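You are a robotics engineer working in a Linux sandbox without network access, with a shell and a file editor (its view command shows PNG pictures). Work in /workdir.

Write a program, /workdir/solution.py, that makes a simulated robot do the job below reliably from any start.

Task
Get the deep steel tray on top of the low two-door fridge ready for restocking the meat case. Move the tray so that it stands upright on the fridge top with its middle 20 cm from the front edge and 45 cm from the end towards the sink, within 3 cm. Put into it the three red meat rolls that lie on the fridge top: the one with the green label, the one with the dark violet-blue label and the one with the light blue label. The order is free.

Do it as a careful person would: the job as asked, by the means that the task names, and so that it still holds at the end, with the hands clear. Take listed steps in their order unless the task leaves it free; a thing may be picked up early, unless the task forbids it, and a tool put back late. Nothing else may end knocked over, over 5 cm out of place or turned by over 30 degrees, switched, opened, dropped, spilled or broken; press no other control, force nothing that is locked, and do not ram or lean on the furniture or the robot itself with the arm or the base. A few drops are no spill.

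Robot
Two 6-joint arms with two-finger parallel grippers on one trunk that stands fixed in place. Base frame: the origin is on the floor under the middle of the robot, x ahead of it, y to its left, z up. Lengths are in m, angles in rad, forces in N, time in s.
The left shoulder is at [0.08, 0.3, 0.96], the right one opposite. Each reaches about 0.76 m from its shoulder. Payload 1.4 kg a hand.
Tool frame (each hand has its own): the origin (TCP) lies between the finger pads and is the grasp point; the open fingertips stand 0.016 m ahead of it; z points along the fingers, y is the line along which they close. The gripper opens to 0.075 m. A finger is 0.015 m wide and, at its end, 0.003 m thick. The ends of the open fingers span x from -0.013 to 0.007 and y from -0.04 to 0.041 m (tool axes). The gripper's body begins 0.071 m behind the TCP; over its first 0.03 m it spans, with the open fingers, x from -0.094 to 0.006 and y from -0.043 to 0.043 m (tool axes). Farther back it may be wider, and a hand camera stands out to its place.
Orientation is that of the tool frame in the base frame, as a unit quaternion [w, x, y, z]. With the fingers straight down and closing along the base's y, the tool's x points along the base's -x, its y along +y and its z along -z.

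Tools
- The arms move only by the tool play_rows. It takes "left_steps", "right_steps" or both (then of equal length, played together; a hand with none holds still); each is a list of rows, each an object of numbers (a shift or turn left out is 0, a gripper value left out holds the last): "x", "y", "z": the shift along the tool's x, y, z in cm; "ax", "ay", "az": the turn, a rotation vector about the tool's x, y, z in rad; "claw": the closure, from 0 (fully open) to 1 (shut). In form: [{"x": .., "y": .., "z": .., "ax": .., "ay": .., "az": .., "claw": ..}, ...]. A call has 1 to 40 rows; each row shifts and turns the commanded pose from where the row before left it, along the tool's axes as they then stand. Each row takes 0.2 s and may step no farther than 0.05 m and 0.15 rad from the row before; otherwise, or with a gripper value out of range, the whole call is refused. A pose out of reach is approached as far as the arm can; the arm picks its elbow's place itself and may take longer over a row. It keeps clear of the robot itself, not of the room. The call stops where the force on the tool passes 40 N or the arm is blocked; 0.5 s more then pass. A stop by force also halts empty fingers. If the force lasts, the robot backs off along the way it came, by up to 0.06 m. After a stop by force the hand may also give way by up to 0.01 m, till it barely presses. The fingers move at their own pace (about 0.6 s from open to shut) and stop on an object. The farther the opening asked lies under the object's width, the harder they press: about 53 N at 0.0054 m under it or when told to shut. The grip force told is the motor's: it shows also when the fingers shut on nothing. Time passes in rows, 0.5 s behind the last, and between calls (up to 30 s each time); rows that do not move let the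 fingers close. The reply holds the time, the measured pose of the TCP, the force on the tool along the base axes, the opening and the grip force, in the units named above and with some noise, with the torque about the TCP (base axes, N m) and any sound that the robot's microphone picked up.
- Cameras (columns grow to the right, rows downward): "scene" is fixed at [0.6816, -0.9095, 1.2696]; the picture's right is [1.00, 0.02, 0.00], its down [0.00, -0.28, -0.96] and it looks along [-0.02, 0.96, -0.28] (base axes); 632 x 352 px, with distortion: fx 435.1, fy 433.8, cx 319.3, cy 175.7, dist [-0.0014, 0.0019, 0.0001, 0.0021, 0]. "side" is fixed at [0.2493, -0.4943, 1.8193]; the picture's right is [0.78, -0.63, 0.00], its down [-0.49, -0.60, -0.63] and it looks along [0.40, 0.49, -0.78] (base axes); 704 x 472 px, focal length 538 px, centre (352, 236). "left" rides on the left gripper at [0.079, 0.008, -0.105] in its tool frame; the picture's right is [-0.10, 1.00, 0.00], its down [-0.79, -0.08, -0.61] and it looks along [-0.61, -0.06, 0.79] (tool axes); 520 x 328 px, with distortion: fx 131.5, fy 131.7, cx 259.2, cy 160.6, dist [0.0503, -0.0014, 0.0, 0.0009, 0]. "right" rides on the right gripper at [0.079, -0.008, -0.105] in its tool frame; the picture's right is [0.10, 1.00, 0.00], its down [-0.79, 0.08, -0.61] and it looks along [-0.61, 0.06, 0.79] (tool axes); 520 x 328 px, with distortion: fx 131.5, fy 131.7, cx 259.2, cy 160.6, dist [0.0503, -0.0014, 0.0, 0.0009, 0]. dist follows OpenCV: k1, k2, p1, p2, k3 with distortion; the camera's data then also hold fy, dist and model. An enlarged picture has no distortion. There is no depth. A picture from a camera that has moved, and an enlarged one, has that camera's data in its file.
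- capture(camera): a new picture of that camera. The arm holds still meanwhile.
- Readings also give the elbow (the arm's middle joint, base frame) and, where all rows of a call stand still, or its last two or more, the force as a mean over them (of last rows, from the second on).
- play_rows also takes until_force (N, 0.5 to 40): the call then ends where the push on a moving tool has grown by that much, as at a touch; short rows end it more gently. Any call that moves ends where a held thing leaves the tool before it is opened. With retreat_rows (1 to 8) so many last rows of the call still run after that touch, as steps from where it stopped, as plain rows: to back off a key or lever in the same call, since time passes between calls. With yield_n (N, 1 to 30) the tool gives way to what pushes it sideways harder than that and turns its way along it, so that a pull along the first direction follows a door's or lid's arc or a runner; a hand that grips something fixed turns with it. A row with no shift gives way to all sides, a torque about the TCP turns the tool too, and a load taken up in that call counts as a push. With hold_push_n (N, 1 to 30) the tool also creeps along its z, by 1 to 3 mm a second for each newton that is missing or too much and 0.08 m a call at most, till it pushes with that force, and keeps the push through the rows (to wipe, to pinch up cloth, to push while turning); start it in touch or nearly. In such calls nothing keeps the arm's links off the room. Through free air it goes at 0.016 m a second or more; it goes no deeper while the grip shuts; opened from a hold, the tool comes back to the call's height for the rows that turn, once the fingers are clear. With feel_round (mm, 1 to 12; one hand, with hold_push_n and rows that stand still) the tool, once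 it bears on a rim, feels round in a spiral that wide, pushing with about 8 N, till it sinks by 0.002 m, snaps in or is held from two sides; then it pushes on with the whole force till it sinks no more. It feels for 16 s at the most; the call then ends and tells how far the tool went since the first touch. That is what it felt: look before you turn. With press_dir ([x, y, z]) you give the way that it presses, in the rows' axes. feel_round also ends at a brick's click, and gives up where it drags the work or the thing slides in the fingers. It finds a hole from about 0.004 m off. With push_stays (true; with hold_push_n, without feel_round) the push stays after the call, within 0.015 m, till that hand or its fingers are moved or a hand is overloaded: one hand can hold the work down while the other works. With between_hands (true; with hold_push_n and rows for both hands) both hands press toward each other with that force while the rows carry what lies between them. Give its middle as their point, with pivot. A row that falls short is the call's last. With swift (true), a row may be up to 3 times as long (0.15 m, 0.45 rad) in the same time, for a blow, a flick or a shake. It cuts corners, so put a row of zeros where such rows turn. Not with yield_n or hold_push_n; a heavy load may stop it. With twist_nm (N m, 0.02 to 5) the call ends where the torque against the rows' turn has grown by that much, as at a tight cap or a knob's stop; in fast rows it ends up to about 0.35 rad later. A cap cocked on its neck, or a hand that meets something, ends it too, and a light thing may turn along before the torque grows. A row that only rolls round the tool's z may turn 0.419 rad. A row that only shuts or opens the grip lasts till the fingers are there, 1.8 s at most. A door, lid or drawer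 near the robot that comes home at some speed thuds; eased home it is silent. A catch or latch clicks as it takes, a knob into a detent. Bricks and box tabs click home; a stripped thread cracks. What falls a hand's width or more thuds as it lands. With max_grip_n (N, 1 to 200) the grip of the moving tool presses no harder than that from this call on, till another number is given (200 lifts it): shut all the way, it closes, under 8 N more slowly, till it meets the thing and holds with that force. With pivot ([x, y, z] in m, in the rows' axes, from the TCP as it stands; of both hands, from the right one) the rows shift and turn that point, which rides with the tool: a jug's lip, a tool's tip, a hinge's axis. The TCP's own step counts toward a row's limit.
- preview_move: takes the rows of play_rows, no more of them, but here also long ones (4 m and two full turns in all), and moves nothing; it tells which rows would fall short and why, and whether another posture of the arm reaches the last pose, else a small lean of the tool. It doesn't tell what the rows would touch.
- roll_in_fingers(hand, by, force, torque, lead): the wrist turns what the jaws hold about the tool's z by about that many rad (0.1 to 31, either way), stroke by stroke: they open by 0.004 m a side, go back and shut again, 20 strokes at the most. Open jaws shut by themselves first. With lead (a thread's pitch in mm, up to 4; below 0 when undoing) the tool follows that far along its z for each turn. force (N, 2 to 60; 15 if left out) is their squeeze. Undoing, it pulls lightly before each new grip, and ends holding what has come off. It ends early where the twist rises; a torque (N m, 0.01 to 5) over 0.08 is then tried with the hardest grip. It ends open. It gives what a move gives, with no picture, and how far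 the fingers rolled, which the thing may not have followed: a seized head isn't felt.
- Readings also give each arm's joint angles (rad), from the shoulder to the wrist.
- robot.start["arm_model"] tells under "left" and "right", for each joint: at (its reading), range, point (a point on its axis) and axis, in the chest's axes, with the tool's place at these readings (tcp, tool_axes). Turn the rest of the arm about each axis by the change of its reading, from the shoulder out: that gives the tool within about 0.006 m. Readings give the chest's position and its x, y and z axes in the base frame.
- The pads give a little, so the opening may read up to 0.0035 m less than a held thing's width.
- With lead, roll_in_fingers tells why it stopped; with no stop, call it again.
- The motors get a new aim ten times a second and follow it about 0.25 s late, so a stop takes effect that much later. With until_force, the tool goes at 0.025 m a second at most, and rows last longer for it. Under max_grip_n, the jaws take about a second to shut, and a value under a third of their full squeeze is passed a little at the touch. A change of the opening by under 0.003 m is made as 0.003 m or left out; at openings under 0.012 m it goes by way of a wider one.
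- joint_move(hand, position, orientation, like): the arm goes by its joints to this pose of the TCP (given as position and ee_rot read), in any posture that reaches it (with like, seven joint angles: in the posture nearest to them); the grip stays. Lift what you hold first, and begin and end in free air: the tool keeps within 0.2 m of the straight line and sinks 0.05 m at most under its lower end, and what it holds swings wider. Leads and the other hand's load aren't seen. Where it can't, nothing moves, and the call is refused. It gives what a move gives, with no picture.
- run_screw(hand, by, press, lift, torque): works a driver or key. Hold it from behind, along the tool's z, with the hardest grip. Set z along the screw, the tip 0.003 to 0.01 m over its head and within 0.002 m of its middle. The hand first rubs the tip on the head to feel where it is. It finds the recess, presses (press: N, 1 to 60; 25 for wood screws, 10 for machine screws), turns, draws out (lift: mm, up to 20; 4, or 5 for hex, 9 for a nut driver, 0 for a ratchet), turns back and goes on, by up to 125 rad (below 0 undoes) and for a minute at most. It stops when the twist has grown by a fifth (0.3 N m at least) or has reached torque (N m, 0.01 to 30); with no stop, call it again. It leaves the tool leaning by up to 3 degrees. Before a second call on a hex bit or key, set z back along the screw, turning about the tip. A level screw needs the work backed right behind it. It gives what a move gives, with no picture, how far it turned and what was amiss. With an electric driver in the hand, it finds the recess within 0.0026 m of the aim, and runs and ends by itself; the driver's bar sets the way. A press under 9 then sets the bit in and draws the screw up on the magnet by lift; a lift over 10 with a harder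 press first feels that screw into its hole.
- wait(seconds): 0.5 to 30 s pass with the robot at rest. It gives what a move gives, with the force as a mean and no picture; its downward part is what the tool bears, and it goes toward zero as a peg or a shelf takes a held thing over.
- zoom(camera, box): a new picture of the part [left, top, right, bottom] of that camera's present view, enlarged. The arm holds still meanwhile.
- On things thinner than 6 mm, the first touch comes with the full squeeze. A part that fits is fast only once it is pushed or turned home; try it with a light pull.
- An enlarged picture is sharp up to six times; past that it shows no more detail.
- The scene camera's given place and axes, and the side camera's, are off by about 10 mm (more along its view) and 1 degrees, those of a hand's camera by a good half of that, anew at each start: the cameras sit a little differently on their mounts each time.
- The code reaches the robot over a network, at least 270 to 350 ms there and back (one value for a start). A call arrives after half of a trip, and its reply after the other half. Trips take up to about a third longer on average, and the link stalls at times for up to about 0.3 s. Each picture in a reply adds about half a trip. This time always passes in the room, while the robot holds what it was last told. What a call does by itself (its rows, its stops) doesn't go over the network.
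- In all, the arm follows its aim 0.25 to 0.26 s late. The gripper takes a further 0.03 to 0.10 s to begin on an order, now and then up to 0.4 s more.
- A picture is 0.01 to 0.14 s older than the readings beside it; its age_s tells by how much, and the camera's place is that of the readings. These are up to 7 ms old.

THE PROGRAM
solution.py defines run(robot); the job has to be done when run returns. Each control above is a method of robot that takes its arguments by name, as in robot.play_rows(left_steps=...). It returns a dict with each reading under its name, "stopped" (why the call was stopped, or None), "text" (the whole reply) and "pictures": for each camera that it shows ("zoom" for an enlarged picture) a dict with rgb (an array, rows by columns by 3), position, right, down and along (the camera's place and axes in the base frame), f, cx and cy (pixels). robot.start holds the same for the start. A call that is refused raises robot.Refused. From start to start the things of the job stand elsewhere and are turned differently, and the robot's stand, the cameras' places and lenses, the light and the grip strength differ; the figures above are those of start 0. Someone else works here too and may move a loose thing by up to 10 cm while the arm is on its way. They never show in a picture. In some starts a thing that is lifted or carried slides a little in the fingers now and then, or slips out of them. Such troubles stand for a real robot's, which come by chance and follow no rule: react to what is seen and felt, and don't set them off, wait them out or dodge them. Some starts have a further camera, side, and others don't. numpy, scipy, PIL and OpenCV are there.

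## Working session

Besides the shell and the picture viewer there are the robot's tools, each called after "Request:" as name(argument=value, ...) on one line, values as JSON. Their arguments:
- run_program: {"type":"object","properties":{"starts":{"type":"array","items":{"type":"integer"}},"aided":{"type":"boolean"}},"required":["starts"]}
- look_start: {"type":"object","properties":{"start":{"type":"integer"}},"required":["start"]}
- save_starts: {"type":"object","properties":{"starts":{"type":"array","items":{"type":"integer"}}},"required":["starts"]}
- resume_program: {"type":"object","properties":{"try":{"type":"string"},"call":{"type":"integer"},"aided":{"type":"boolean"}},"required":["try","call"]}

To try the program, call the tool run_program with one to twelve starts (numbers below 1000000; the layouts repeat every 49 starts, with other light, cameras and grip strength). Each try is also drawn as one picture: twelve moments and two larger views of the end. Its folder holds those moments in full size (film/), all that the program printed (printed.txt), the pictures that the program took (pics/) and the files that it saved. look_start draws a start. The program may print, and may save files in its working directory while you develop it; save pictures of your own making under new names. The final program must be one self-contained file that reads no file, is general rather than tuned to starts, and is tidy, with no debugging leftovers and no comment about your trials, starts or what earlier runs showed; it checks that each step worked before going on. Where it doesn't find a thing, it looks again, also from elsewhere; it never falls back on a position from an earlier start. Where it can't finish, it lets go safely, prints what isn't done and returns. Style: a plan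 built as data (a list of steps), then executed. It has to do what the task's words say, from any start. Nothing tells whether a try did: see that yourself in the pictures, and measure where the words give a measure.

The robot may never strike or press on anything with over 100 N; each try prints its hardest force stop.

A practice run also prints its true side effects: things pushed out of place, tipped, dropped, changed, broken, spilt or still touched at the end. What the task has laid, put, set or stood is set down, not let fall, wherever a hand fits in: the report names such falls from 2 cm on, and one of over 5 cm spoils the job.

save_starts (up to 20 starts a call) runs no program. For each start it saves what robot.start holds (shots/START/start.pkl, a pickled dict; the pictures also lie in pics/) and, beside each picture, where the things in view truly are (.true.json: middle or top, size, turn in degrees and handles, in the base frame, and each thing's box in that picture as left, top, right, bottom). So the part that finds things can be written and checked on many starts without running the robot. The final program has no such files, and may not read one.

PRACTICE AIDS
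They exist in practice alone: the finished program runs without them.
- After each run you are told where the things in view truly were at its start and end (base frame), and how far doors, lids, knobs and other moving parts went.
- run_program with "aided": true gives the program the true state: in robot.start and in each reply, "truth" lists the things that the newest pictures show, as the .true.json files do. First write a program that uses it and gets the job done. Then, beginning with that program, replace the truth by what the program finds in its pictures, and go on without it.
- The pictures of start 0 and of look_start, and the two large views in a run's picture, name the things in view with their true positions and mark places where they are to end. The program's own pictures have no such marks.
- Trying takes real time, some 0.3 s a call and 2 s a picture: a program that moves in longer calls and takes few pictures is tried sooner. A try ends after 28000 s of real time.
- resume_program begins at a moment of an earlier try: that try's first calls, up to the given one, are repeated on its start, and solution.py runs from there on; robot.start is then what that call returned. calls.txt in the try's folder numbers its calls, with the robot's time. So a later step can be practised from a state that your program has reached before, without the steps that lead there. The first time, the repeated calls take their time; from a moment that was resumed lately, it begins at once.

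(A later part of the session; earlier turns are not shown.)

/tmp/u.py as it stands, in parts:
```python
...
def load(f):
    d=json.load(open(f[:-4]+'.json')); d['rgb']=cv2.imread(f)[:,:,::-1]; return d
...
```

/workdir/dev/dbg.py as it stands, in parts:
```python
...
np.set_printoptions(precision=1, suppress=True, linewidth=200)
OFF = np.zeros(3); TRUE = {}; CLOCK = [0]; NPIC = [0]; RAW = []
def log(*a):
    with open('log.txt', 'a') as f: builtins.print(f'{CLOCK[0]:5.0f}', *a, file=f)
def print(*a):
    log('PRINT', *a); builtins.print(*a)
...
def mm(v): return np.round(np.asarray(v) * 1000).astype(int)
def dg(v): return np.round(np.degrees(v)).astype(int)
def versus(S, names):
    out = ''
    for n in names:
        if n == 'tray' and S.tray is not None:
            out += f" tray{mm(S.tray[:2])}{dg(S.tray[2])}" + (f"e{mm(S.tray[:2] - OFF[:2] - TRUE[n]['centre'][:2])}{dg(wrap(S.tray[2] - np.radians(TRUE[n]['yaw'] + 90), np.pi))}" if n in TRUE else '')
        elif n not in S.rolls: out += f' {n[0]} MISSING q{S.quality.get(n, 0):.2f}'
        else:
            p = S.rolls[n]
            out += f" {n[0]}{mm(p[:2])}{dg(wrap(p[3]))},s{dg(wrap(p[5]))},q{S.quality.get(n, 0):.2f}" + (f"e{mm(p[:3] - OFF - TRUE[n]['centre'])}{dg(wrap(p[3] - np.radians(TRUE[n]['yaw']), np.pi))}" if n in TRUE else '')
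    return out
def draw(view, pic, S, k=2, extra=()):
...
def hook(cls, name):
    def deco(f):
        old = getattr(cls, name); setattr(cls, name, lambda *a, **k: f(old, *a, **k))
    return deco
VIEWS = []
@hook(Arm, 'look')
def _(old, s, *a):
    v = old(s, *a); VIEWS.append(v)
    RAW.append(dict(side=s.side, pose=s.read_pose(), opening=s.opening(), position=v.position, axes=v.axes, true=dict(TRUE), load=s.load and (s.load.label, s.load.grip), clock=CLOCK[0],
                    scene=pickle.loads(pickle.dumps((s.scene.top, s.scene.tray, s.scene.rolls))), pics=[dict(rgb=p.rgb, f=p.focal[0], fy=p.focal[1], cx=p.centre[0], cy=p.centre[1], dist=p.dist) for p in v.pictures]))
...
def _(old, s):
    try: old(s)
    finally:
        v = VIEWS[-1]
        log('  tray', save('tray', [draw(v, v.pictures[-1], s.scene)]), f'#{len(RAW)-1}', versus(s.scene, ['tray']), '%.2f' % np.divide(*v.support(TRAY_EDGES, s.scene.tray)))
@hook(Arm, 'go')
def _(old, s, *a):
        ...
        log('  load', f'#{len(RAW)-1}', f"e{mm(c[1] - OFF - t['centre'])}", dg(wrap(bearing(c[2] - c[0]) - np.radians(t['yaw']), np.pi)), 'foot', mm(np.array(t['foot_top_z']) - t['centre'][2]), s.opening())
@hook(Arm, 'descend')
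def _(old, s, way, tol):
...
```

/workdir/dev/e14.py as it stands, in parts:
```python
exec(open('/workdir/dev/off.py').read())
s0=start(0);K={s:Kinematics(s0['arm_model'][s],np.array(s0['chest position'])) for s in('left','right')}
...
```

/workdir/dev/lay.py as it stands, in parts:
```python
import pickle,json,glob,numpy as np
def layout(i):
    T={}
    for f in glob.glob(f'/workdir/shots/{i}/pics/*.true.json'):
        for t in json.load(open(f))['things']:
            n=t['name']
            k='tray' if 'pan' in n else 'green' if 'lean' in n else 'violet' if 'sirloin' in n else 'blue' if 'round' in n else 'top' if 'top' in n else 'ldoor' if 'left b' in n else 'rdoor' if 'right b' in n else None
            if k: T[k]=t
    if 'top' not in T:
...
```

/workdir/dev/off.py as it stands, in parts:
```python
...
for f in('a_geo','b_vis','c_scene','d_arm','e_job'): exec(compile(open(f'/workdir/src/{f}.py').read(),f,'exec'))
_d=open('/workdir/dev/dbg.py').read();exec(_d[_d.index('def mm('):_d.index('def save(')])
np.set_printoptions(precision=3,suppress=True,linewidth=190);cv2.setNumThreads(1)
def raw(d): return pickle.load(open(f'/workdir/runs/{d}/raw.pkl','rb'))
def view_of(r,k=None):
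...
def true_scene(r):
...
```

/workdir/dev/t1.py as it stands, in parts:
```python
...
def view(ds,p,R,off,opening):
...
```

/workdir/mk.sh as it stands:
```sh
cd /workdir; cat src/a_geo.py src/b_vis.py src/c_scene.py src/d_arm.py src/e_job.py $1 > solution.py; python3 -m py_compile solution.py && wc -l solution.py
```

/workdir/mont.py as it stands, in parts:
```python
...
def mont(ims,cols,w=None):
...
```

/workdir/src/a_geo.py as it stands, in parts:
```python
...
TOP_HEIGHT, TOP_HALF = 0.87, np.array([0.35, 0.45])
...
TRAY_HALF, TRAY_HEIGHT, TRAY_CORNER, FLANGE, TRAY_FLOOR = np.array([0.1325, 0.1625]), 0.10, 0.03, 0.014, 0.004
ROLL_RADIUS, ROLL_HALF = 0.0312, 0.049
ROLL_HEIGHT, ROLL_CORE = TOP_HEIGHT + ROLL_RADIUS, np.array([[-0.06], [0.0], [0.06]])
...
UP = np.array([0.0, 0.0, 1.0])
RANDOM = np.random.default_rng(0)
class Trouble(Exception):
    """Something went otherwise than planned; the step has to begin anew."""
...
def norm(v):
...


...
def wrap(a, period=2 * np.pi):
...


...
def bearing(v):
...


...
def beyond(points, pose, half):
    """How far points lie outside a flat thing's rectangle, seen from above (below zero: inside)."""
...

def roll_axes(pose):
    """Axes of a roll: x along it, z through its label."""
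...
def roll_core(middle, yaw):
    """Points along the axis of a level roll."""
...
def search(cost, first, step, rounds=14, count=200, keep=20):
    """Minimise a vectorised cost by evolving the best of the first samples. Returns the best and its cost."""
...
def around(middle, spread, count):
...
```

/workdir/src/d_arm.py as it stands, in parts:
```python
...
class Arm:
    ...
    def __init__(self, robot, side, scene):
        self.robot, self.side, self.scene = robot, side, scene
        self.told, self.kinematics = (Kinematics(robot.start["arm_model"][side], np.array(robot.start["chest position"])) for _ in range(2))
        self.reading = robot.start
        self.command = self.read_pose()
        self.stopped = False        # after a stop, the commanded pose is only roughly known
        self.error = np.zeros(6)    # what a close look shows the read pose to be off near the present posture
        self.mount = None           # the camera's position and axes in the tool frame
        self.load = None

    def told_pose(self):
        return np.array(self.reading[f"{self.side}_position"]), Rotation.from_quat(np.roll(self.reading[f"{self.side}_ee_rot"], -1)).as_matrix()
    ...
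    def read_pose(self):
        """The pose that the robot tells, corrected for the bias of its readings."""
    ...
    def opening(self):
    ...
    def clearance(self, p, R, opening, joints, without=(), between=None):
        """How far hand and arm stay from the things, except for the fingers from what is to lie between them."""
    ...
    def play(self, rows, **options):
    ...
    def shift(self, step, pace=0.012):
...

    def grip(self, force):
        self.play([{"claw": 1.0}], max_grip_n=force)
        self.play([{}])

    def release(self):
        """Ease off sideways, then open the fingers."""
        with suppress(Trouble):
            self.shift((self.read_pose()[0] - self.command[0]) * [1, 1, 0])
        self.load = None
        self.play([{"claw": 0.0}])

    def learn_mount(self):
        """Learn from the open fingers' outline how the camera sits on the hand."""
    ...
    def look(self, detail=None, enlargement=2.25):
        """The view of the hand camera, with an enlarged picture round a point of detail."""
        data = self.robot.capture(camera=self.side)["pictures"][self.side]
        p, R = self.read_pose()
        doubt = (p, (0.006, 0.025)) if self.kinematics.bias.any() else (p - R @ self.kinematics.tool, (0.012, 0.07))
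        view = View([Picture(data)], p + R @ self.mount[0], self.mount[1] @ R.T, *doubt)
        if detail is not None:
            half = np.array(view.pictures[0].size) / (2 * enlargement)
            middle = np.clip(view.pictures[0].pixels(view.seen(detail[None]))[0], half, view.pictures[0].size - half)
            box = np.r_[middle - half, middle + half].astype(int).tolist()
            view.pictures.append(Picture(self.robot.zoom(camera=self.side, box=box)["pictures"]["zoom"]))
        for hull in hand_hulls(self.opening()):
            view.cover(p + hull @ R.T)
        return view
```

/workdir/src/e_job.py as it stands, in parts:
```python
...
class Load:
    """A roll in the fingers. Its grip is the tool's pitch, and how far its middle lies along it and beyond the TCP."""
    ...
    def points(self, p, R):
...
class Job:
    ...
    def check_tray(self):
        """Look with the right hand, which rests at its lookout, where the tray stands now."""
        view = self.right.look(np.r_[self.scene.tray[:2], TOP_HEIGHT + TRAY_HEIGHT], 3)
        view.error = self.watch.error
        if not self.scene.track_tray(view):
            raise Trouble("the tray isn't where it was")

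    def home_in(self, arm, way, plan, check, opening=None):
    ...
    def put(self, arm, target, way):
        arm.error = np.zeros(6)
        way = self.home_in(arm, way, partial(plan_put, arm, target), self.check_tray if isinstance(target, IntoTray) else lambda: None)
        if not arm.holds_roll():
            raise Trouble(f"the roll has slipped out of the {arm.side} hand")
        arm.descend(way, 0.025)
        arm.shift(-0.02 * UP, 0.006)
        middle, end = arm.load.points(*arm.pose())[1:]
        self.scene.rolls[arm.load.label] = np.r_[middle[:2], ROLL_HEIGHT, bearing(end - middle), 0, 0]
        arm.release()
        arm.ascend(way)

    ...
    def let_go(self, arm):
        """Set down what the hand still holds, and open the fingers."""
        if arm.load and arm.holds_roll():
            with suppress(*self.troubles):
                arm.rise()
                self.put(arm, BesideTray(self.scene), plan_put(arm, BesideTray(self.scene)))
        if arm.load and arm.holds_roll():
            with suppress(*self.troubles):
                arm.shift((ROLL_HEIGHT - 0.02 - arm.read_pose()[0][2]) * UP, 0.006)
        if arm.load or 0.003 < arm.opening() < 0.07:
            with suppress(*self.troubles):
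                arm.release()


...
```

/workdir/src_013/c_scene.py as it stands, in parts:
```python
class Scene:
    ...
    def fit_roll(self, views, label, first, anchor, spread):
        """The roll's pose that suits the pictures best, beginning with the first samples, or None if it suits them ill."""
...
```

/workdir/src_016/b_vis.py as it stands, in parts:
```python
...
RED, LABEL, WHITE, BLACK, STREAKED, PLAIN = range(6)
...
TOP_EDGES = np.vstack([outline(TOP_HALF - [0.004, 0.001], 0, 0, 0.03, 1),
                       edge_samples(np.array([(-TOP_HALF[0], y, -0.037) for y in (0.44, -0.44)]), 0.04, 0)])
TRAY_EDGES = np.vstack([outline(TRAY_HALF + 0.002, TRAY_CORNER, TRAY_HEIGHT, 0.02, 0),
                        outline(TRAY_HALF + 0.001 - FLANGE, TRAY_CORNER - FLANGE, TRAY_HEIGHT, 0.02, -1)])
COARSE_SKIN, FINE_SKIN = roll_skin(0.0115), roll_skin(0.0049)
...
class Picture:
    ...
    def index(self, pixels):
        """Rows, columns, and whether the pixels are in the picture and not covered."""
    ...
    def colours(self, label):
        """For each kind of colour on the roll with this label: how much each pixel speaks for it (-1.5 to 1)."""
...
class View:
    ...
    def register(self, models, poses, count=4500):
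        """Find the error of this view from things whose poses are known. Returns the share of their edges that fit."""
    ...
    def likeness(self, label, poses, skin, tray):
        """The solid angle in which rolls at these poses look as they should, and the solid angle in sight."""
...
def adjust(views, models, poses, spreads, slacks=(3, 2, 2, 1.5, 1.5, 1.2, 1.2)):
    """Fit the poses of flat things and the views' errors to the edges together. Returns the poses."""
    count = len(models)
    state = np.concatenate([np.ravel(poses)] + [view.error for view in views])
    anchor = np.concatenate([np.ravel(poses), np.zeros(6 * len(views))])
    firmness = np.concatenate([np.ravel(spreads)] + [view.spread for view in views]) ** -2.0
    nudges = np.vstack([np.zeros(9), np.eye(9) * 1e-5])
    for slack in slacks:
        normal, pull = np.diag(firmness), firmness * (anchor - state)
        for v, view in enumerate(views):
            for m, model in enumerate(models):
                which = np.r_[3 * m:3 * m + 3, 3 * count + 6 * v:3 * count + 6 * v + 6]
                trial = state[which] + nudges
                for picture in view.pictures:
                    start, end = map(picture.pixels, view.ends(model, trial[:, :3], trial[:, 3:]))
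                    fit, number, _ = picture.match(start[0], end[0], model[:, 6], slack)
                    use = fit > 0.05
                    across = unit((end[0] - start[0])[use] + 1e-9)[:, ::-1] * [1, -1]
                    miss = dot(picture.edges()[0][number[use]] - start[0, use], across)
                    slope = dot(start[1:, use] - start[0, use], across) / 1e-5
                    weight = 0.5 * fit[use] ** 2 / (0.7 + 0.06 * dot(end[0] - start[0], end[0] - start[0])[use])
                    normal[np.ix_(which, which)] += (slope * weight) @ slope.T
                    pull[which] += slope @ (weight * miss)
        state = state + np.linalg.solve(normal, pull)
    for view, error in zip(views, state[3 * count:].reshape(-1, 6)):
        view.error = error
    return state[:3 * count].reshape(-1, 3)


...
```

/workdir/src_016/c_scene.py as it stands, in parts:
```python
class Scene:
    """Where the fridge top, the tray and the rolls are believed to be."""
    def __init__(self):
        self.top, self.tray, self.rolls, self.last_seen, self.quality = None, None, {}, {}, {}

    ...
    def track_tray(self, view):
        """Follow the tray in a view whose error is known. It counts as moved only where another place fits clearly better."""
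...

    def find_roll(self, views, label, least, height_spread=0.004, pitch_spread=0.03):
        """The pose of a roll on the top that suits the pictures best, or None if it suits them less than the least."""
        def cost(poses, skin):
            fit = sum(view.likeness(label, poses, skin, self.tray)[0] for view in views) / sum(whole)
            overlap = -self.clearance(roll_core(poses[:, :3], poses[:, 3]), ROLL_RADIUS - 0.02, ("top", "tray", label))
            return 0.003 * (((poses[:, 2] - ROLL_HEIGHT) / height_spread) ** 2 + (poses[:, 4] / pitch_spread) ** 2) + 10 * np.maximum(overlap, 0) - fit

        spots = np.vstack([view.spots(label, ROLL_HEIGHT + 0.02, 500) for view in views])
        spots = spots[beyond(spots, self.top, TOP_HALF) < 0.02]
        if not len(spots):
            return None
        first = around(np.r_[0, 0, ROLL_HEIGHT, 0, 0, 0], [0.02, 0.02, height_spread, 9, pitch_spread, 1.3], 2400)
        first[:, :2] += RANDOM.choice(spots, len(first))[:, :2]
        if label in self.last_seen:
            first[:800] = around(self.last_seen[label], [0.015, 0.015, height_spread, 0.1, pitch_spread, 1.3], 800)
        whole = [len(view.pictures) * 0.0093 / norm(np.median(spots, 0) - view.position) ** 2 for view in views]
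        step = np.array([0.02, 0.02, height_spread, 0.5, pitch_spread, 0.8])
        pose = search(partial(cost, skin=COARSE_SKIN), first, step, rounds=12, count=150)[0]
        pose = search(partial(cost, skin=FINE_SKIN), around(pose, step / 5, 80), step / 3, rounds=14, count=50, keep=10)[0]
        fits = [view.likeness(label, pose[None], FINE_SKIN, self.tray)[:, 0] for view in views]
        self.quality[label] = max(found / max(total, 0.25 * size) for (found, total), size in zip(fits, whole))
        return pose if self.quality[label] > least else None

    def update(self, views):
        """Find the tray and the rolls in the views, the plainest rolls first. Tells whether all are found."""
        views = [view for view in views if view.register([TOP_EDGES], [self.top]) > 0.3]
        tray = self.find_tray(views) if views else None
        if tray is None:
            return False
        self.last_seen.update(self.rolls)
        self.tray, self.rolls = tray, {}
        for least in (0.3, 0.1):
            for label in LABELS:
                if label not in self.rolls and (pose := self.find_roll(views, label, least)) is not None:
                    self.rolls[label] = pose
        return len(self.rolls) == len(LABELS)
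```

View /tmp/e15.png

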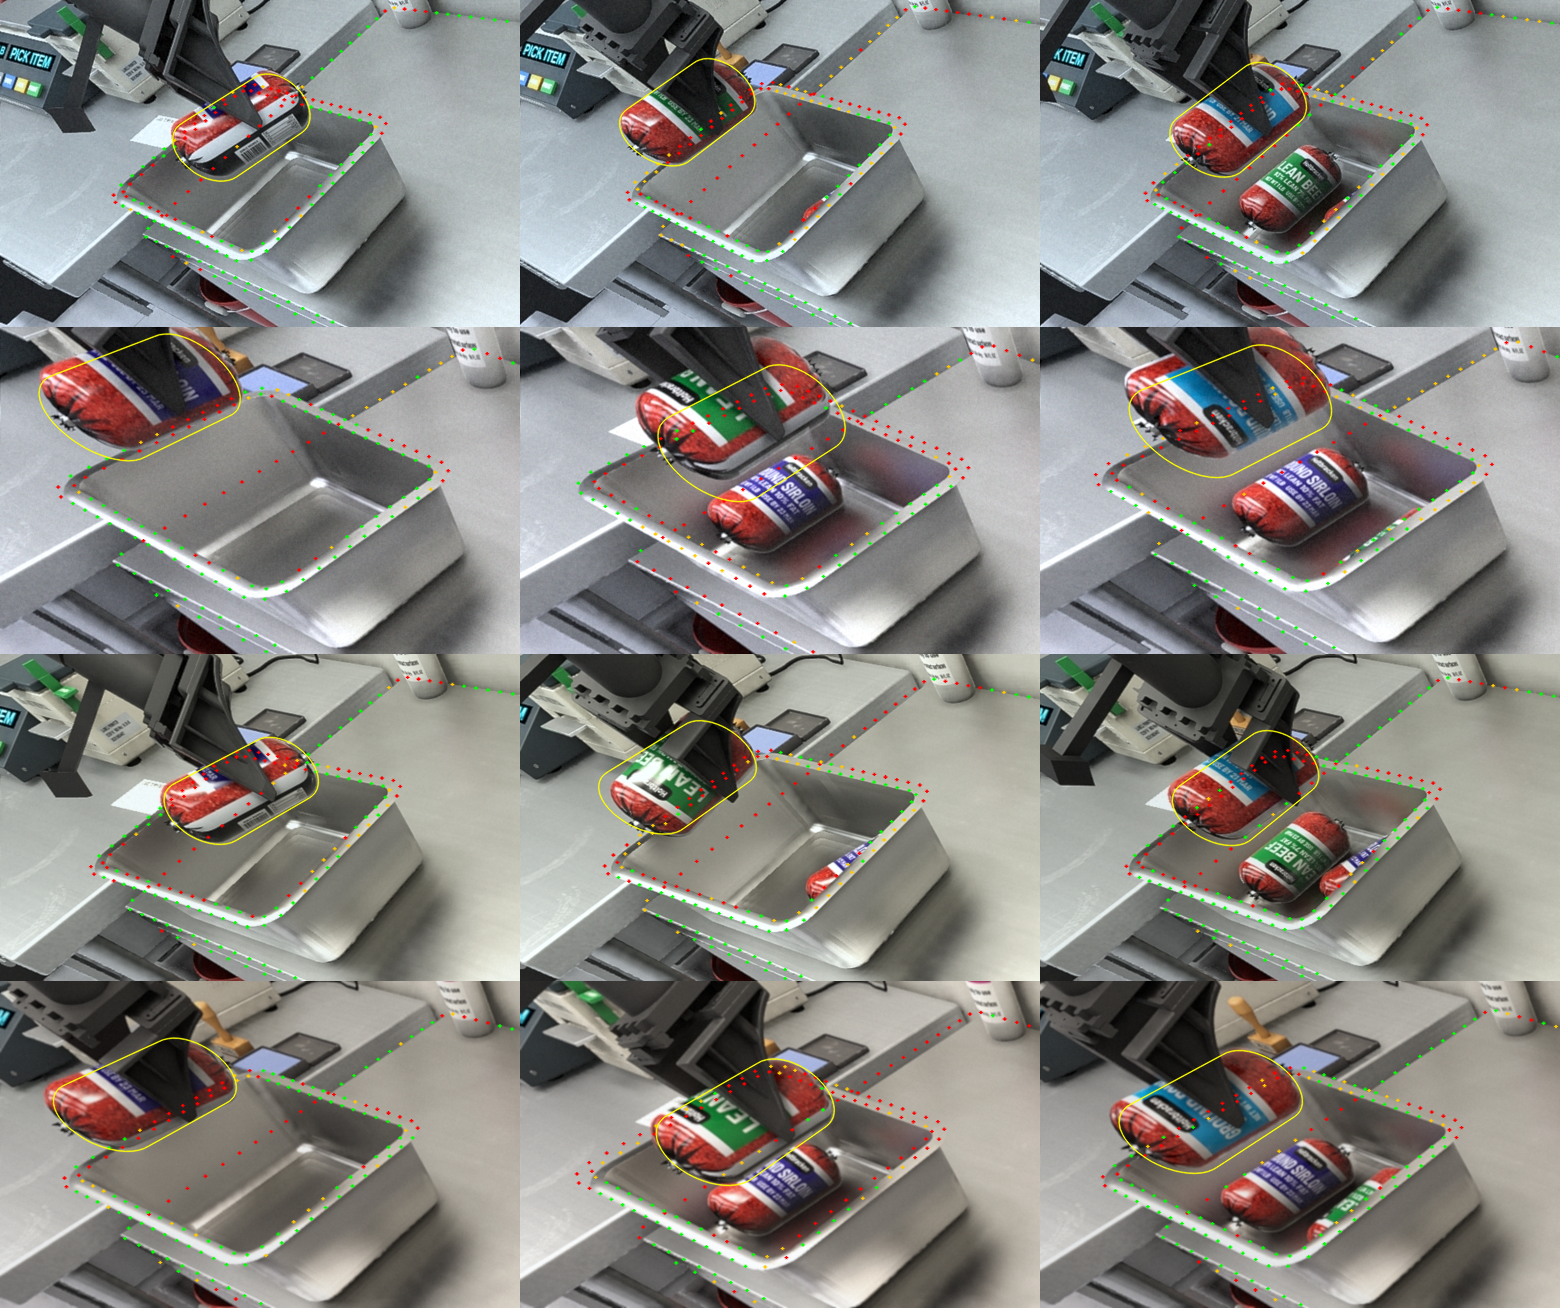

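```bash
cd /workdir && export OMP_NUM_THREADS=1 OPENBLAS_NUM_THREADS=1; python3 - <<'E'
def sub(f,a,b,n=1):
    s=open(f).read(); assert s.count(a)>=1,(f,a); assert n==0 or s.count(a)==n,(f,a,s.count(a)); open(f,'w').write(s.replace(a,b))
A,B,C,D,E=[f'src/{n}.py' for n in('a_geo','b_vis','c_scene','d_arm','e_job')]
s=open(C).read();a=s.index('    def find_roll(');b=s.index('    def update(')
s=s[:a]+'''    def fit_roll(self, views, label, first, usual, spread):
        """The pose of a roll that suits the pictures best without straying far from the usual, and how well it suits them."""
        def cost(poses, skin):
            fit = sum(view.likeness(label, poses, skin, self.tray)[0] for view in views) / sum(whole)
            overlap = -self.clearance(roll_core(poses[:, :3], poses[:, 3]), ROLL_RADIUS - 0.02, ("top", "tray", label))
            return 0.003 * norm((poses - usual) / spread) ** 2 + 10 * np.maximum(overlap, 0) - fit

        whole = [len(view.pictures) * 0.0093 / norm(np.median(first[:, :3], 0) - view.position) ** 2 for view in views]
        step = np.minimum(spread, [0.02, 0.02, 0.02, 0.5, 0.5, 0.8])
        pose = search(partial(cost, skin=COARSE_SKIN), first, step, rounds=12, count=150)[0]
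        pose = search(partial(cost, skin=FINE_SKIN), around(pose, step / 5, 80), step / 3, rounds=14, count=50, keep=10)[0]
        fits = [view.likeness(label, pose[None], FINE_SKIN, self.tray)[:, 0] for view in views]
        return pose, max(found / max(total, 0.25 * size) for (found, total), size in zip(fits, whole))

    def find_roll(self, views, label, least, height_spread=0.004, pitch_spread=0.03):
        """The pose of a roll that lies on the top or in the tray, or None if no pose suits the pictures as well as the least."""
        spots = np.vstack([view.spots(label, ROLL_HEIGHT + 0.02, 500) for view in views])
        spots = spots[beyond(spots, self.top, TOP_HALF) < 0.02]
        if not len(spots):
            return None
        usual = np.r_[0, 0, ROLL_HEIGHT, 0, 0, 0]
        first = around(usual, [0.02, 0.02, height_spread, 9, pitch_spread, 1.3], 2400)
        first[:, :2] += RANDOM.choice(spots, len(first))[:, :2]
        if label in self.last_seen:
            first[:800] = around(self.last_seen[label], [0.015, 0.015, height_spread, 0.1, pitch_spread, 1.3], 800)
        pose, fit = self.fit_roll(views, label, first, usual, np.array([np.inf, np.inf, height_spread, np.inf, pitch_spread, np.inf]))
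        return pose if fit > least else None

    def find_held_roll(self, view, label, middle, yaw):
        """The pose of a roll that is believed to hang level at this place, pointing either way, or None."""
        spread = np.array([0.012, 0.004, 0.008, 0.03, 0.06, 99.0])
        fits = [self.fit_roll([view], label, around(usual, 1.5 * spread, 800), usual, spread) for usual in (np.r_[middle, yaw + k * np.pi, 0, 0] for k in (0, 1))]
        pose, fit = max(fits, key=lambda result: result[1])
        return pose if fit > 0.15 else None

'''+s[b:]
s=s.replace("self.top, self.tray, self.rolls, self.last_seen, self.quality = None, None, {}, {}, {}","self.top, self.tray, self.rolls, self.last_seen = None, None, {}, {}")
open(C,'w').write(s)
s=open('dev/dbg.py').read()
s=s.replace("S.quality","QUAL").replace("OFF = np.zeros(3);","QUAL = {}; OFF = np.zeros(3);").replace("VIEWS = []\n","""VIEWS = []
@hook(Scene, 'fit_roll')
def _(old, s, views, label, *a):
    r = old(s, views, label, *a); QUAL[label] = r[1]; return r
""")
open('dev/dbg.py','w').write(s)
E
cat > dev/e15.py <<'E'
exec(open('/workdir/dev/off.py').read())
ims=[];Q=[]
_f=Scene.fit_roll
def f(*a):
    r=_f(*a);Q.append(r[1]);return r
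Scene.fit_roll=f
for d in sys.argv[1:]:
  R=raw(d);OFF=np.r_[(R[9]['scene'][0]-true_scene(R[0]).top)[:2],0]
  for k,r in enumerate(R):
    if not r['load'] or r['side']!='left' or len(R[k+1]['pics'])<2 or R[k+1]['side']!='right': continue
    S=Scene();S.top,S.tray,S.rolls=r['scene'];L=Load(*r['load']);p,RR=r['pose'];v=view_of(R[k+1]);v.spread=np.repeat([.006,.025],3)
    w=view_of(next(x for x in R[k::-1] if x['side']=='right' and len(x['pics'])>1));w.spread=v.spread;w.register([TOP_EDGES,TRAY_EDGES],[S.top,S.tray]);adjust([w],[TOP_EDGES,TRAY_EDGES],[S.top,S.tray],[[1e-4]*3]*2);v.error=w.error
    c=L.points(p,RR);T=r['true'][L.label];out=[]
    for off in([0,0,0],[.03,0,0],[-.03,0,.01]):
        t=time.process_time();pose=S.find_held_roll(v,L.label,c[1]+off,bearing(c[2]-c[0]))
        out+=['|',None] if pose is None else ['|',mm(pose[:3]-OFF-T['centre']),dg([wrap(pose[3]-np.radians(T['yaw']),np.pi),pose[4]]),'%.2f'%max(Q[-2:])]
        if not any(off): S2=Scene();S2.top,S2.tray=S.top,S.tray;ims.append(draw(v,v.pictures[1],S2,1,[pose] if pose is not None else []))
    print(d,k,'raw',mm(c[1]-OFF-T['centre']),*out,'%.1fs'%(time.process_time()-t),flush=True)
cv2.imwrite('/tmp/e15.png',mont(ims[:12],3))
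E
python3 dev/e15.py 017_start24 017_start11 017_start14 017_start42
```

```text
017_start24 15 raw [ 2  0 -4] | None | None | None 0.5s
017_start24 24 raw [ 1  0 -1] | None | None | None 0.4s
017_start24 44 raw [0 1 0] | [ 3  2 -1] [ 1 -1] 0.31 | [ 5  6 -3] [ 0 -1] 0.32 | [ 4  4 -1] [ 1 -1] 0.31 0.4s
017_start11 15 raw [-3  1 -5] | [ 4 -3  5] [ 2 -1] 0.18 | [7 6 1] [0 0] 0.18 | [5 1 4] [ 2 -1] 0.18 0.4s
017_start11 24 raw [ -4  -4 -18] | [-3  0 -2] [ 0 -1] 0.20 | [-3  1 -2] [ 2 -1] 0.20 | [-6 -5  0] [3 0] 0.19 0.4s
017_start11 46 raw [ -7   1 -14] | [ 1  2 -2] [ 1 -1] 0.31 | [ 3  4 -3] [ 0 -2] 0.32 | [ 1  1 -1] [ 0 -2] 0.31 0.4s
017_start14 15 raw [ 4 -3 -1] | [ 2 -5 -1] [-2 -2] 0.15 | [ 5  1 -1] [-2 -2] 0.15 | None 0.4s
017_start14 24 raw [-1  7 -4] | None | None | None 0.5s
017_start14 36 raw [ 0  8 -6] | [ 4  9 -2] [ 2 -1] 0.21 | [ 4  9 -2] [ 1 -1] 0.21 | [2 5 1] [ 1 -1] 0.20 0.4s
017_start42 15 raw [ 7  5 -4] | None | None | None 0.5s
017_start42 24 raw [ 7  3 -8] | None | None | None 0.5s
017_start42 40 raw [ 4  5 -5] | [1 6 1] [1 1] 0.29 | [ 2  9 -2] [0 1] 0.30 | [0 4 2] [1 1] 0.29 0.4s
```

```bash
cd /workdir && export OMP_NUM_THREADS=1 OPENBLAS_NUM_THREADS=1; sed -i 's/return pose if fit > 0.15 else None/return pose if fit > -1 else None/' src/c_scene.py; python3 dev/e15.py 017_start24 017_start11 017_start14 017_start42; python3 - <<'E'
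f='/workdir/src/c_scene.py';s=open(f).read()
s=s.replace('''        spread = np.array([0.012, 0.004, 0.008, 0.03, 0.06, 99.0])
''','''        for picture in view.pictures:
            picture.clear[picture.colours(label)[BLACK] > 0] = 0    # the dark fingers
        spread = np.array([0.012, 0.004, 0.008, 0.03, 0.06, 99.0])
''')
open(f,'w').write(s)
E
echo; python3 dev/e15.py 017_start24 017_start11 017_start14 017_start42
```

```text
017_start24 15 raw [ 2  0 -4] | [ 5  4 -3] [ 2 -2] 0.15 | [ 5  3 -2] [ 2 -1] 0.15 | [ 4  3 -2] [ 2 -1] 0.15 0.4s
017_start24 24 raw [ 1  0 -1] | [5 6 1] [1 0] 0.10 | [5 3 2] [1 1] 0.10 | [5 2 2] [0 1] 0.10 0.4s
017_start24 44 raw [0 1 0] | [ 3  2 -1] [ 1 -1] 0.31 | [ 5  6 -3] [ 0 -1] 0.32 | [ 4  4 -1] [ 1 -1] 0.31 0.5s
017_start11 15 raw [-3  1 -5] | [ 4 -3  5] [ 2 -1] 0.18 | [7 6 1] [0 0] 0.18 | [5 1 4] [ 2 -1] 0.18 0.5s
017_start11 24 raw [ -4  -4 -18] | [-3  0 -2] [ 0 -1] 0.20 | [-3  1 -2] [ 2 -1] 0.20 | [-6 -5  0] [3 0] 0.19 0.4s
017_start11 46 raw [ -7   1 -14] | [ 1  2 -2] [ 1 -1] 0.31 | [ 3  4 -3] [ 0 -2] 0.32 | [ 1  1 -1] [ 0 -2] 0.31 0.4s
017_start14 15 raw [ 4 -3 -1] | [ 2 -5 -1] [-2 -2] 0.15 | [ 5  1 -1] [-2 -2] 0.15 | [ 2 -5  1] [-2 -2] 0.15 0.4s
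017_start14 24 raw [-1  7 -4] | [ 0  9 -4] [ 5 -7] -0.02 | [ 87   6 -10] [3 1] 0.03 | [ 5  7 30] [2 0] -0.00 0.4s
017_start14 36 raw [ 0  8 -6] | [ 4  9 -2] [ 2 -1] 0.21 | [ 4  9 -2] [ 1 -1] 0.21 | [2 5 1] [ 1 -1] 0.20 0.4s
017_start42 15 raw [ 7  5 -4] | [ 6  5 -2] [ 1 -4] 0.06 | [82  6  3] [4 2] 0.06 | [ 4  3 -1] [ 4 -4] 0.06 0.4s
017_start42 24 raw [ 7  3 -8] | [ 3  4 -7] [2 2] 0.14 | [ 4  6 -8] [0 2] 0.15 | [ 3  2 -6] [1 1] 0.14 0.4s
017_start42 40 raw [ 4  5 -5] | [1 6 1] [1 1] 0.29 | [ 2  9 -2] [0 1] 0.30 | [0 4 2] [1 1] 0.29 0.4s

017_start24 15 raw [ 2  0 -4] | [ 7  5 -2] [ 1 -1] 0.12 | [ 5  1 -1] [ 1 -1] 0.12 | [ 3  1 -1] [ 4 -2] 0.12 0.5s
017_start24 24 raw [ 1  0 -1] | [5 3 4] [0 4] 0.33 | [4 1 3] [1 0] 0.32 | [4 1 4] [1 1] 0.32 0.4s
017_start24 44 raw [0 1 0] | [ 3  2 -1] [ 2 -1] 0.46 | [ 6  6 -2] [0 0] 0.46 | [ 3  3 -1] [ 3 -2] 0.46 0.4s
017_start11 15 raw [-3  1 -5] | [ 4 -1  5] [ 2 -2] 0.36 | [5 2 4] [1 0] 0.36 | [6 3 4] [0 0] 0.37 0.4s
017_start11 24 raw [ -4  -4 -18] | [-3  0 -2] [ 1 -1] 0.35 | [-3 -1 -2] [ 1 -1] 0.35 | [-8 -5  7] [ 2 -2] 0.20 0.4s
017_start11 46 raw [ -7   1 -14] | [ 1  2 -2] [ 1 -2] 0.49 | [ 4  8 -3] [ 0 -2] 0.51 | [ 1  1 -1] [0 0] 0.49 0.4s
017_start14 15 raw [ 4 -3 -1] | [ 5  3 -2] [ 2 -2] 0.17 | [ 5  1 -1] [ 0 -2] 0.17 | [ 2 -7  2] [-1 -1] 0.15 0.4s
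017_start14 24 raw [-1  7 -4] | [ 0  8 -2] [ 3 -6] 0.13 | [ 0 10 -2] [ 2 -3] 0.13 | [ 0 10  0] [ 4 -5] 0.14 0.4s
017_start14 36 raw [ 0  8 -6] | [ 4  9 -2] [ 0 -1] 0.40 | [ 4  9 -2] [ 1 -1] 0.40 | [2 6 0] [ 1 -1] 0.40 0.4s
017_start42 15 raw [ 7  5 -4] | [ 5  3 -2] [ 2 -4] 0.26 | [ 6  5 -2] [ 2 -3] 0.26 | [ 5  6 -1] [ 2 -3] 0.25 0.4s
017_start42 24 raw [ 7  3 -8] | [ 4  7 -3] [ 1 -3] 0.17 | [ 4  6 -8] [1 2] 0.30 | [2 4 3] [1 0] 0.17 0.4s
017_start42 40 raw [ 4  5 -5] | [2 8 0] [0 1] 0.45 | [2 7 1] [-1  0] 0.45 | [2 4 2] [-1  0] 0.44 0.4s
```

```bash
cd /workdir && export OMP_NUM_THREADS=1 OPENBLAS_NUM_THREADS=1; python3 - <<'E'
def sub(f,a,b,n=1):
    s=open(f).read(); assert s.count(a)>=1,(f,a); assert n==0 or s.count(a)==n,(f,a,s.count(a)); open(f,'w').write(s.replace(a,b))
A,B,C,D,E=[f'src/{n}.py' for n in('a_geo','b_vis','c_scene','d_arm','e_job')]
sub(C,"return pose if fit > -1 else None","return pose if fit > 0.08 else None")
sub(D,'''    def grip(self, force):
        self.play([{"claw": 1.0}], max_grip_n=force)
        self.play([{}])
''','''    def touch_down(self):
        """Lower the hand until it no longer sinks."""
        height = np.inf
        while TOP_HEIGHT < self.read_pose()[0][2] < height - 0.004:
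            height = self.read_pose()[0][2]
            self.shift(-0.012 * UP, 0.006)

    def grip(self, force):
        with suppress(Trouble):
            self.play([{"claw": 1.0}], max_grip_n=force)
            self.play([{}])
''')
sub(D,'''        self.load = None
        self.play([{"claw": 0.0}])
''','''        with suppress(Trouble):
            self.play([{"claw": 0.0}])
        if self.opening() < 0.07:
            raise Trouble(f"the {self.side} hand didn't open")
        self.load = None
''')
sub(E,'''        """Look with the right hand, which rests at its lookout, where the tray stands now."""
        view = self.right.look(np.r_[self.scene.tray[:2], TOP_HEIGHT + TRAY_HEIGHT], 3)
        view.error = self.watch.error
        if not self.scene.track_tray(view):
            raise Trouble("the tray isn't where it was")
''','''        """Look with the right hand, which rests at its lookout, where the tray stands now. Returns the view."""
        view = self.right.look(np.r_[self.scene.tray[:2], TOP_HEIGHT + TRAY_HEIGHT + 0.02], 3)
        view.error = self.watch.error
        if not self.scene.track_tray(view):
            raise Trouble("the tray isn't where it was")
        return view

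    def check_load(self):
        """Look where the tray stands, and how the roll in the left hand hangs over it."""
        view, load, (p, R) = self.check_tray(), self.left.load, self.left.pose()
        middle, end = load.points(p, R)[1:]
        roll = self.scene.find_held_roll(view, load.label, middle, bearing(end - middle))
        if roll is not None:
            x, _, z = roll_axes(roll)[:, 0] @ R
            load.grip = np.arctan(-z / x), *load.grip[1:]
            self.left.error[:3] += roll[:3] - middle
''')
sub(E,"self.check_tray if isinstance(target, IntoTray)","self.check_load if isinstance(target, IntoTray)")
sub(E,"        arm.shift(-0.02 * UP, 0.006)\n","        arm.touch_down()\n")
sub(E,"                arm.shift((ROLL_HEIGHT - 0.02 - arm.read_pose()[0][2]) * UP, 0.006)\n","                arm.touch_down()\n")
sub(D,"(p, (0.006, 0.025)) if","(p, (0.007, 0.03)) if")
s=open('dev/dbg.py').read()
s=s.replace("    try: old(s)\n    finally:\n        v = VIEWS[-1]","    try: return old(s)\n    finally:\n        v = VIEWS[-1]")
a=s.index("@hook(Arm, 'go')");b=s.index("@hook(Arm, 'descend')")
s=s[:a]+'''def load_error(s):
    if s.load.label not in TRUE: return ''
    c = s.load.points(*s.pose()); t = TRUE[s.load.label]
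    return f"e{mm(c[1] - OFF - t['centre'])}{dg(wrap(bearing(c[2] - c[0]) - np.radians(t['yaw']), np.pi))}"
@hook(Job, 'check_load')
def _(old, s):
    g = s.left.load.grip[0]; old(s); log('  load', 'arm', mm(s.left.error[:3]), 'pitch', dg(s.left.load.grip[0] - g), 'q%.2f' % QUAL[s.left.load.label], load_error(s.left), s.left.opening())
@hook(Arm, 'touch_down')
def _(old, s):
    z = s.pose()[0][2]; c = s.command[0][2]; old(s); log('  touch', mm(z), mm(s.pose()[0][2]), 'cmd', mm(s.command[0][2] - c), s.reading[s.side + '_contact_force'])
'''+s[b:]
open('dev/dbg.py','w').write(s)
E
sh mk.sh dev/dbg.py
```

```text
1372 solution.py
```

Request:
run_program(starts=[7,9,10,27,39,44], aided=true)

```text
start 7: the program ran to its end; ended at 509 s after 222 calls; force stops 0; side effects: none; picture: runs/018_start7/film.png
truly, at the start (base frame, m): steel pan middle [0.575, 0.214, 0.92], turned -90.0 degrees; bench fridge top top [0.648, 0.08, 0.87], turned -90.0 degrees; one-pound lean beef roll middle [0.485, -0.311, 0.901], turned 161.0 degrees; one-pound ground sirloin roll middle [0.387, -0.116, 0.901], turned -59.0 degrees; one-pound ground round roll middle [0.748, -0.203, 0.901], turned -123.0 degrees
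truly, at the end (base frame, m): steel pan middle [0.493, 0.084, 0.92], turned -90.0 degrees; bench fridge top top [0.648, 0.08, 0.87], turned -90.0 degrees; one-pound lean beef roll middle [0.487, -0.003, 0.905], turned -177.0 degrees; one-pound ground sirloin roll middle [0.514, 0.163, 0.905], turned 12.0 degrees; one-pound ground round roll middle [0.484, 0.073, 0.905], turned -174.0 degrees
truly, parts that move: lid release turns from 0 (shut) to 14 (open) degrees: -0 at the start, -0 to -0 on the way, -0 at the end; left bench fridge door turns from 0 (shut) to 105 (open) degrees: 0 at the start, 0 to 0 on the way, 0 at the end; right bench fridge door turns from 0 (shut) to 105 (open) degrees: 0 at the start, 0 to 0 on the way, 0 at the end
The tray is at its place with the three rolls in it.

start 9: the program ran to its end; ended at 498 s after 225 calls; force stops 0; side effects: none; picture: runs/018_start9/film.png
truly, at the start (base frame, m): steel pan middle [0.561, 0.207, 0.92], turned -90.0 degrees; bench fridge top top [0.648, 0.08, 0.87], turned -90.0 degrees; one-pound lean beef roll middle [0.531, -0.268, 0.901], turned 3.0 degrees; one-pound ground sirloin roll middle [0.409, -0.056, 0.901], turned 52.0 degrees; one-pound ground round roll middle [0.778, -0.258, 0.901], turned -4.0 degrees
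truly, at the end (base frame, m): steel pan middle [0.495, 0.085, 0.92], turned -90.0 degrees; bench fridge top top [0.648, 0.08, 0.87], turned -90.0 degrees; one-pound lean beef roll middle [0.495, 0.171, 0.905], turned -2.0 degrees; one-pound ground sirloin roll middle [0.493, -0.002, 0.905], turned 4.0 degrees; one-pound ground round roll middle [0.494, 0.079, 0.905], turned 5.0 degrees
truly, parts that move: lid release turns from 0 (shut) to 14 (open) degrees: -0 at the start, -0 to -0 on the way, -0 at the end; left bench fridge door turns from 0 (shut) to 105 (open) degrees: 0 at the start, 0 to 0 on the way, 0 at the end; right bench fridge door turns from 0 (shut) to 105 (open) degrees: 0 at the start, 0 to 0 on the way, 0 at the end
The tray is at its place with the three rolls in it.

start 10: the program ran to its end; ended at 505 s after 221 calls; force stops 0; side effects: none; picture: runs/018_start10/film.png
truly, at the start (base frame, m): steel pan middle [0.571, 0.325, 0.92], turned -90.0 degrees; bench fridge top top [0.748, 0.13, 0.87], turned -90.0 degrees; one-pound lean beef roll middle [0.612, -0.256, 0.901], turned 52.0 degrees; one-pound ground sirloin roll middle [0.488, -0.051, 0.901], turned 143.0 degrees; one-pound ground round roll middle [0.801, -0.236, 0.901], turned -38.0 degrees; left bench fridge door middle [0.42, 0.353, 0.546], turned to 0.0 degrees (shut 0.0, open 105.0); right bench fridge door middle [0.42, -0.093, 0.546], turned to 0.0 degrees (shut 0.0, open 105.0)
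truly, at the end (base frame, m): steel pan middle [0.597, 0.136, 0.92], turned -88.0 degrees; bench fridge top top [0.748, 0.13, 0.87], turned -90.0 degrees; one-pound lean beef roll middle [0.595, 0.045, 0.905], turned 7.0 degrees; one-pound ground sirloin roll middle [0.625, 0.215, 0.905], turned -155.0 degrees; one-pound ground round roll middle [0.596, 0.114, 0.905], turned 1.0 degrees
truly, parts that move: left bench fridge door turns from 0 (shut) to 105 (open) degrees: 0 at the start, 0 to 0 on the way, 0 at the end; right bench fridge door turns from 0 (shut) to 105 (open) degrees: 0 at the start, 0 to 0 on the way, 0 at the end
While bringing the tray within easy reach: the left hand didn't get the tray's rim
The tray is at its place with the three rolls in it.

start 27: the program ran to its end; ended at 524 s after 238 calls; force stops 0; side effects: none; picture: runs/018_start27/film.png
truly, at the start (base frame, m): steel pan middle [0.635, 0.283, 0.92], turned -90.0 degrees; bench fridge top top [0.648, 0.13, 0.87], turned -90.0 degrees; one-pound lean beef roll middle [0.635, -0.245, 0.901], turned -174.0 degrees; one-pound ground sirloin roll middle [0.402, -0.108, 0.901], turned 7.0 degrees; one-pound ground round roll middle [0.802, -0.097, 0.901], turned 57.0 degrees; log card middle [0.5, 0.76, 0.88], turned -86.0 degrees; right bench fridge door middle [0.32, -0.093, 0.546], turned to 0.0 degrees (shut 0.0, open 105.0)
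truly, at the end (base frame, m): steel pan middle [0.488, 0.133, 0.92], turned -93.0 degrees; bench fridge top top [0.648, 0.13, 0.87], turned -90.0 degrees; one-pound lean beef roll middle [0.487, 0.197, 0.905], turned -3.0 degrees; one-pound ground sirloin roll middle [0.484, 0.023, 0.905], turned -3.0 degrees; one-pound ground round roll middle [0.476, 0.102, 0.905], turned 0.0 degrees
truly, parts that move: right bench fridge door turns from 0 (shut) to 105 (open) degrees: 0 at the start, 0 to 0 on the way, 0 at the end; left bench fridge door turns from 0 (shut) to 105 (open) degrees: 0 at the start, 0 to 0 on the way, 0 at the end
The tray is at its place with the three rolls in it.

start 39: the program ran to its end; ended at 536 s after 243 calls; force stops 0; side effects: none; picture: runs/018_start39/film.png
truly, at the start (base frame, m): steel pan middle [0.617, 0.171, 0.92], turned -90.0 degrees; bench fridge top top [0.648, 0.18, 0.87], turned -90.0 degrees; one-pound lean beef roll middle [0.558, -0.116, 0.901], turned -63.0 degrees; one-pound ground sirloin roll middle [0.393, -0.088, 0.901], turned 111.0 degrees; one-pound ground round roll middle [0.79, -0.084, 0.901], turned -161.0 degrees
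truly, at the end (base frame, m): steel pan middle [0.491, 0.182, 0.92], turned -93.0 degrees; bench fridge top top [0.648, 0.18, 0.87], turned -90.0 degrees; one-pound lean beef roll middle [0.483, 0.099, 0.905], turned 178.0 degrees; one-pound ground sirloin roll middle [0.503, 0.264, 0.905], turned -179.0 degrees; one-pound ground round roll middle [0.486, 0.184, 0.905], turned 177.0 degrees
truly, parts that move: left bench fridge door turns from 0 (shut) to 105 (open) degrees: 0 at the start, 0 to 0 on the way, 0 at the end; right bench fridge door turns from 0 (shut) to 105 (open) degrees: 0 at the start, 0 to 0 on the way, 0 at the end
The tray is at its place with the three rolls in it.

start 44: the program ran to its end; ended at 547 s after 246 calls; force stops 0; side effects: none; picture: runs/018_start44/film.png
truly, at the start (base frame, m): steel pan middle [0.719, 0.214, 0.92], turned -90.0 degrees; bench fridge top top [0.748, 0.18, 0.87], turned -90.0 degrees; one-pound lean beef roll middle [0.603, -0.205, 0.901], turned -169.0 degrees; one-pound ground sirloin roll middle [0.46, 0.044, 0.901], turned -4.0 degrees; one-pound ground round roll middle [0.809, -0.126, 0.901], turned 15.0 degrees; left bench fridge door middle [0.42, 0.403, 0.546], turned to 0.0 degrees (shut 0.0, open 105.0); right bench fridge door middle [0.42, -0.043, 0.546], turned to 0.0 degrees (shut 0.0, open 105.0)
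truly, at the end (base frame, m): steel pan middle [0.596, 0.185, 0.92], turned -92.0 degrees; bench fridge top top [0.748, 0.18, 0.87], turned -90.0 degrees; one-pound lean beef roll middle [0.584, 0.087, 0.905], turned -170.0 degrees; one-pound ground sirloin roll middle [0.584, 0.269, 0.905], turned -10.0 degrees; one-pound ground round roll middle [0.587, 0.166, 0.905], turned 16.0 degrees
truly, parts that move: left bench fridge door turns from 0 (shut) to 105 (open) degrees: 0 at the start, 0 to 0 on the way, 0 at the end; right bench fridge door turns from 0 (shut) to 105 (open) degrees: 0 at the start, 0 to 0 on the way, 0 at the end
The tray is at its place with the three rolls in it.
```

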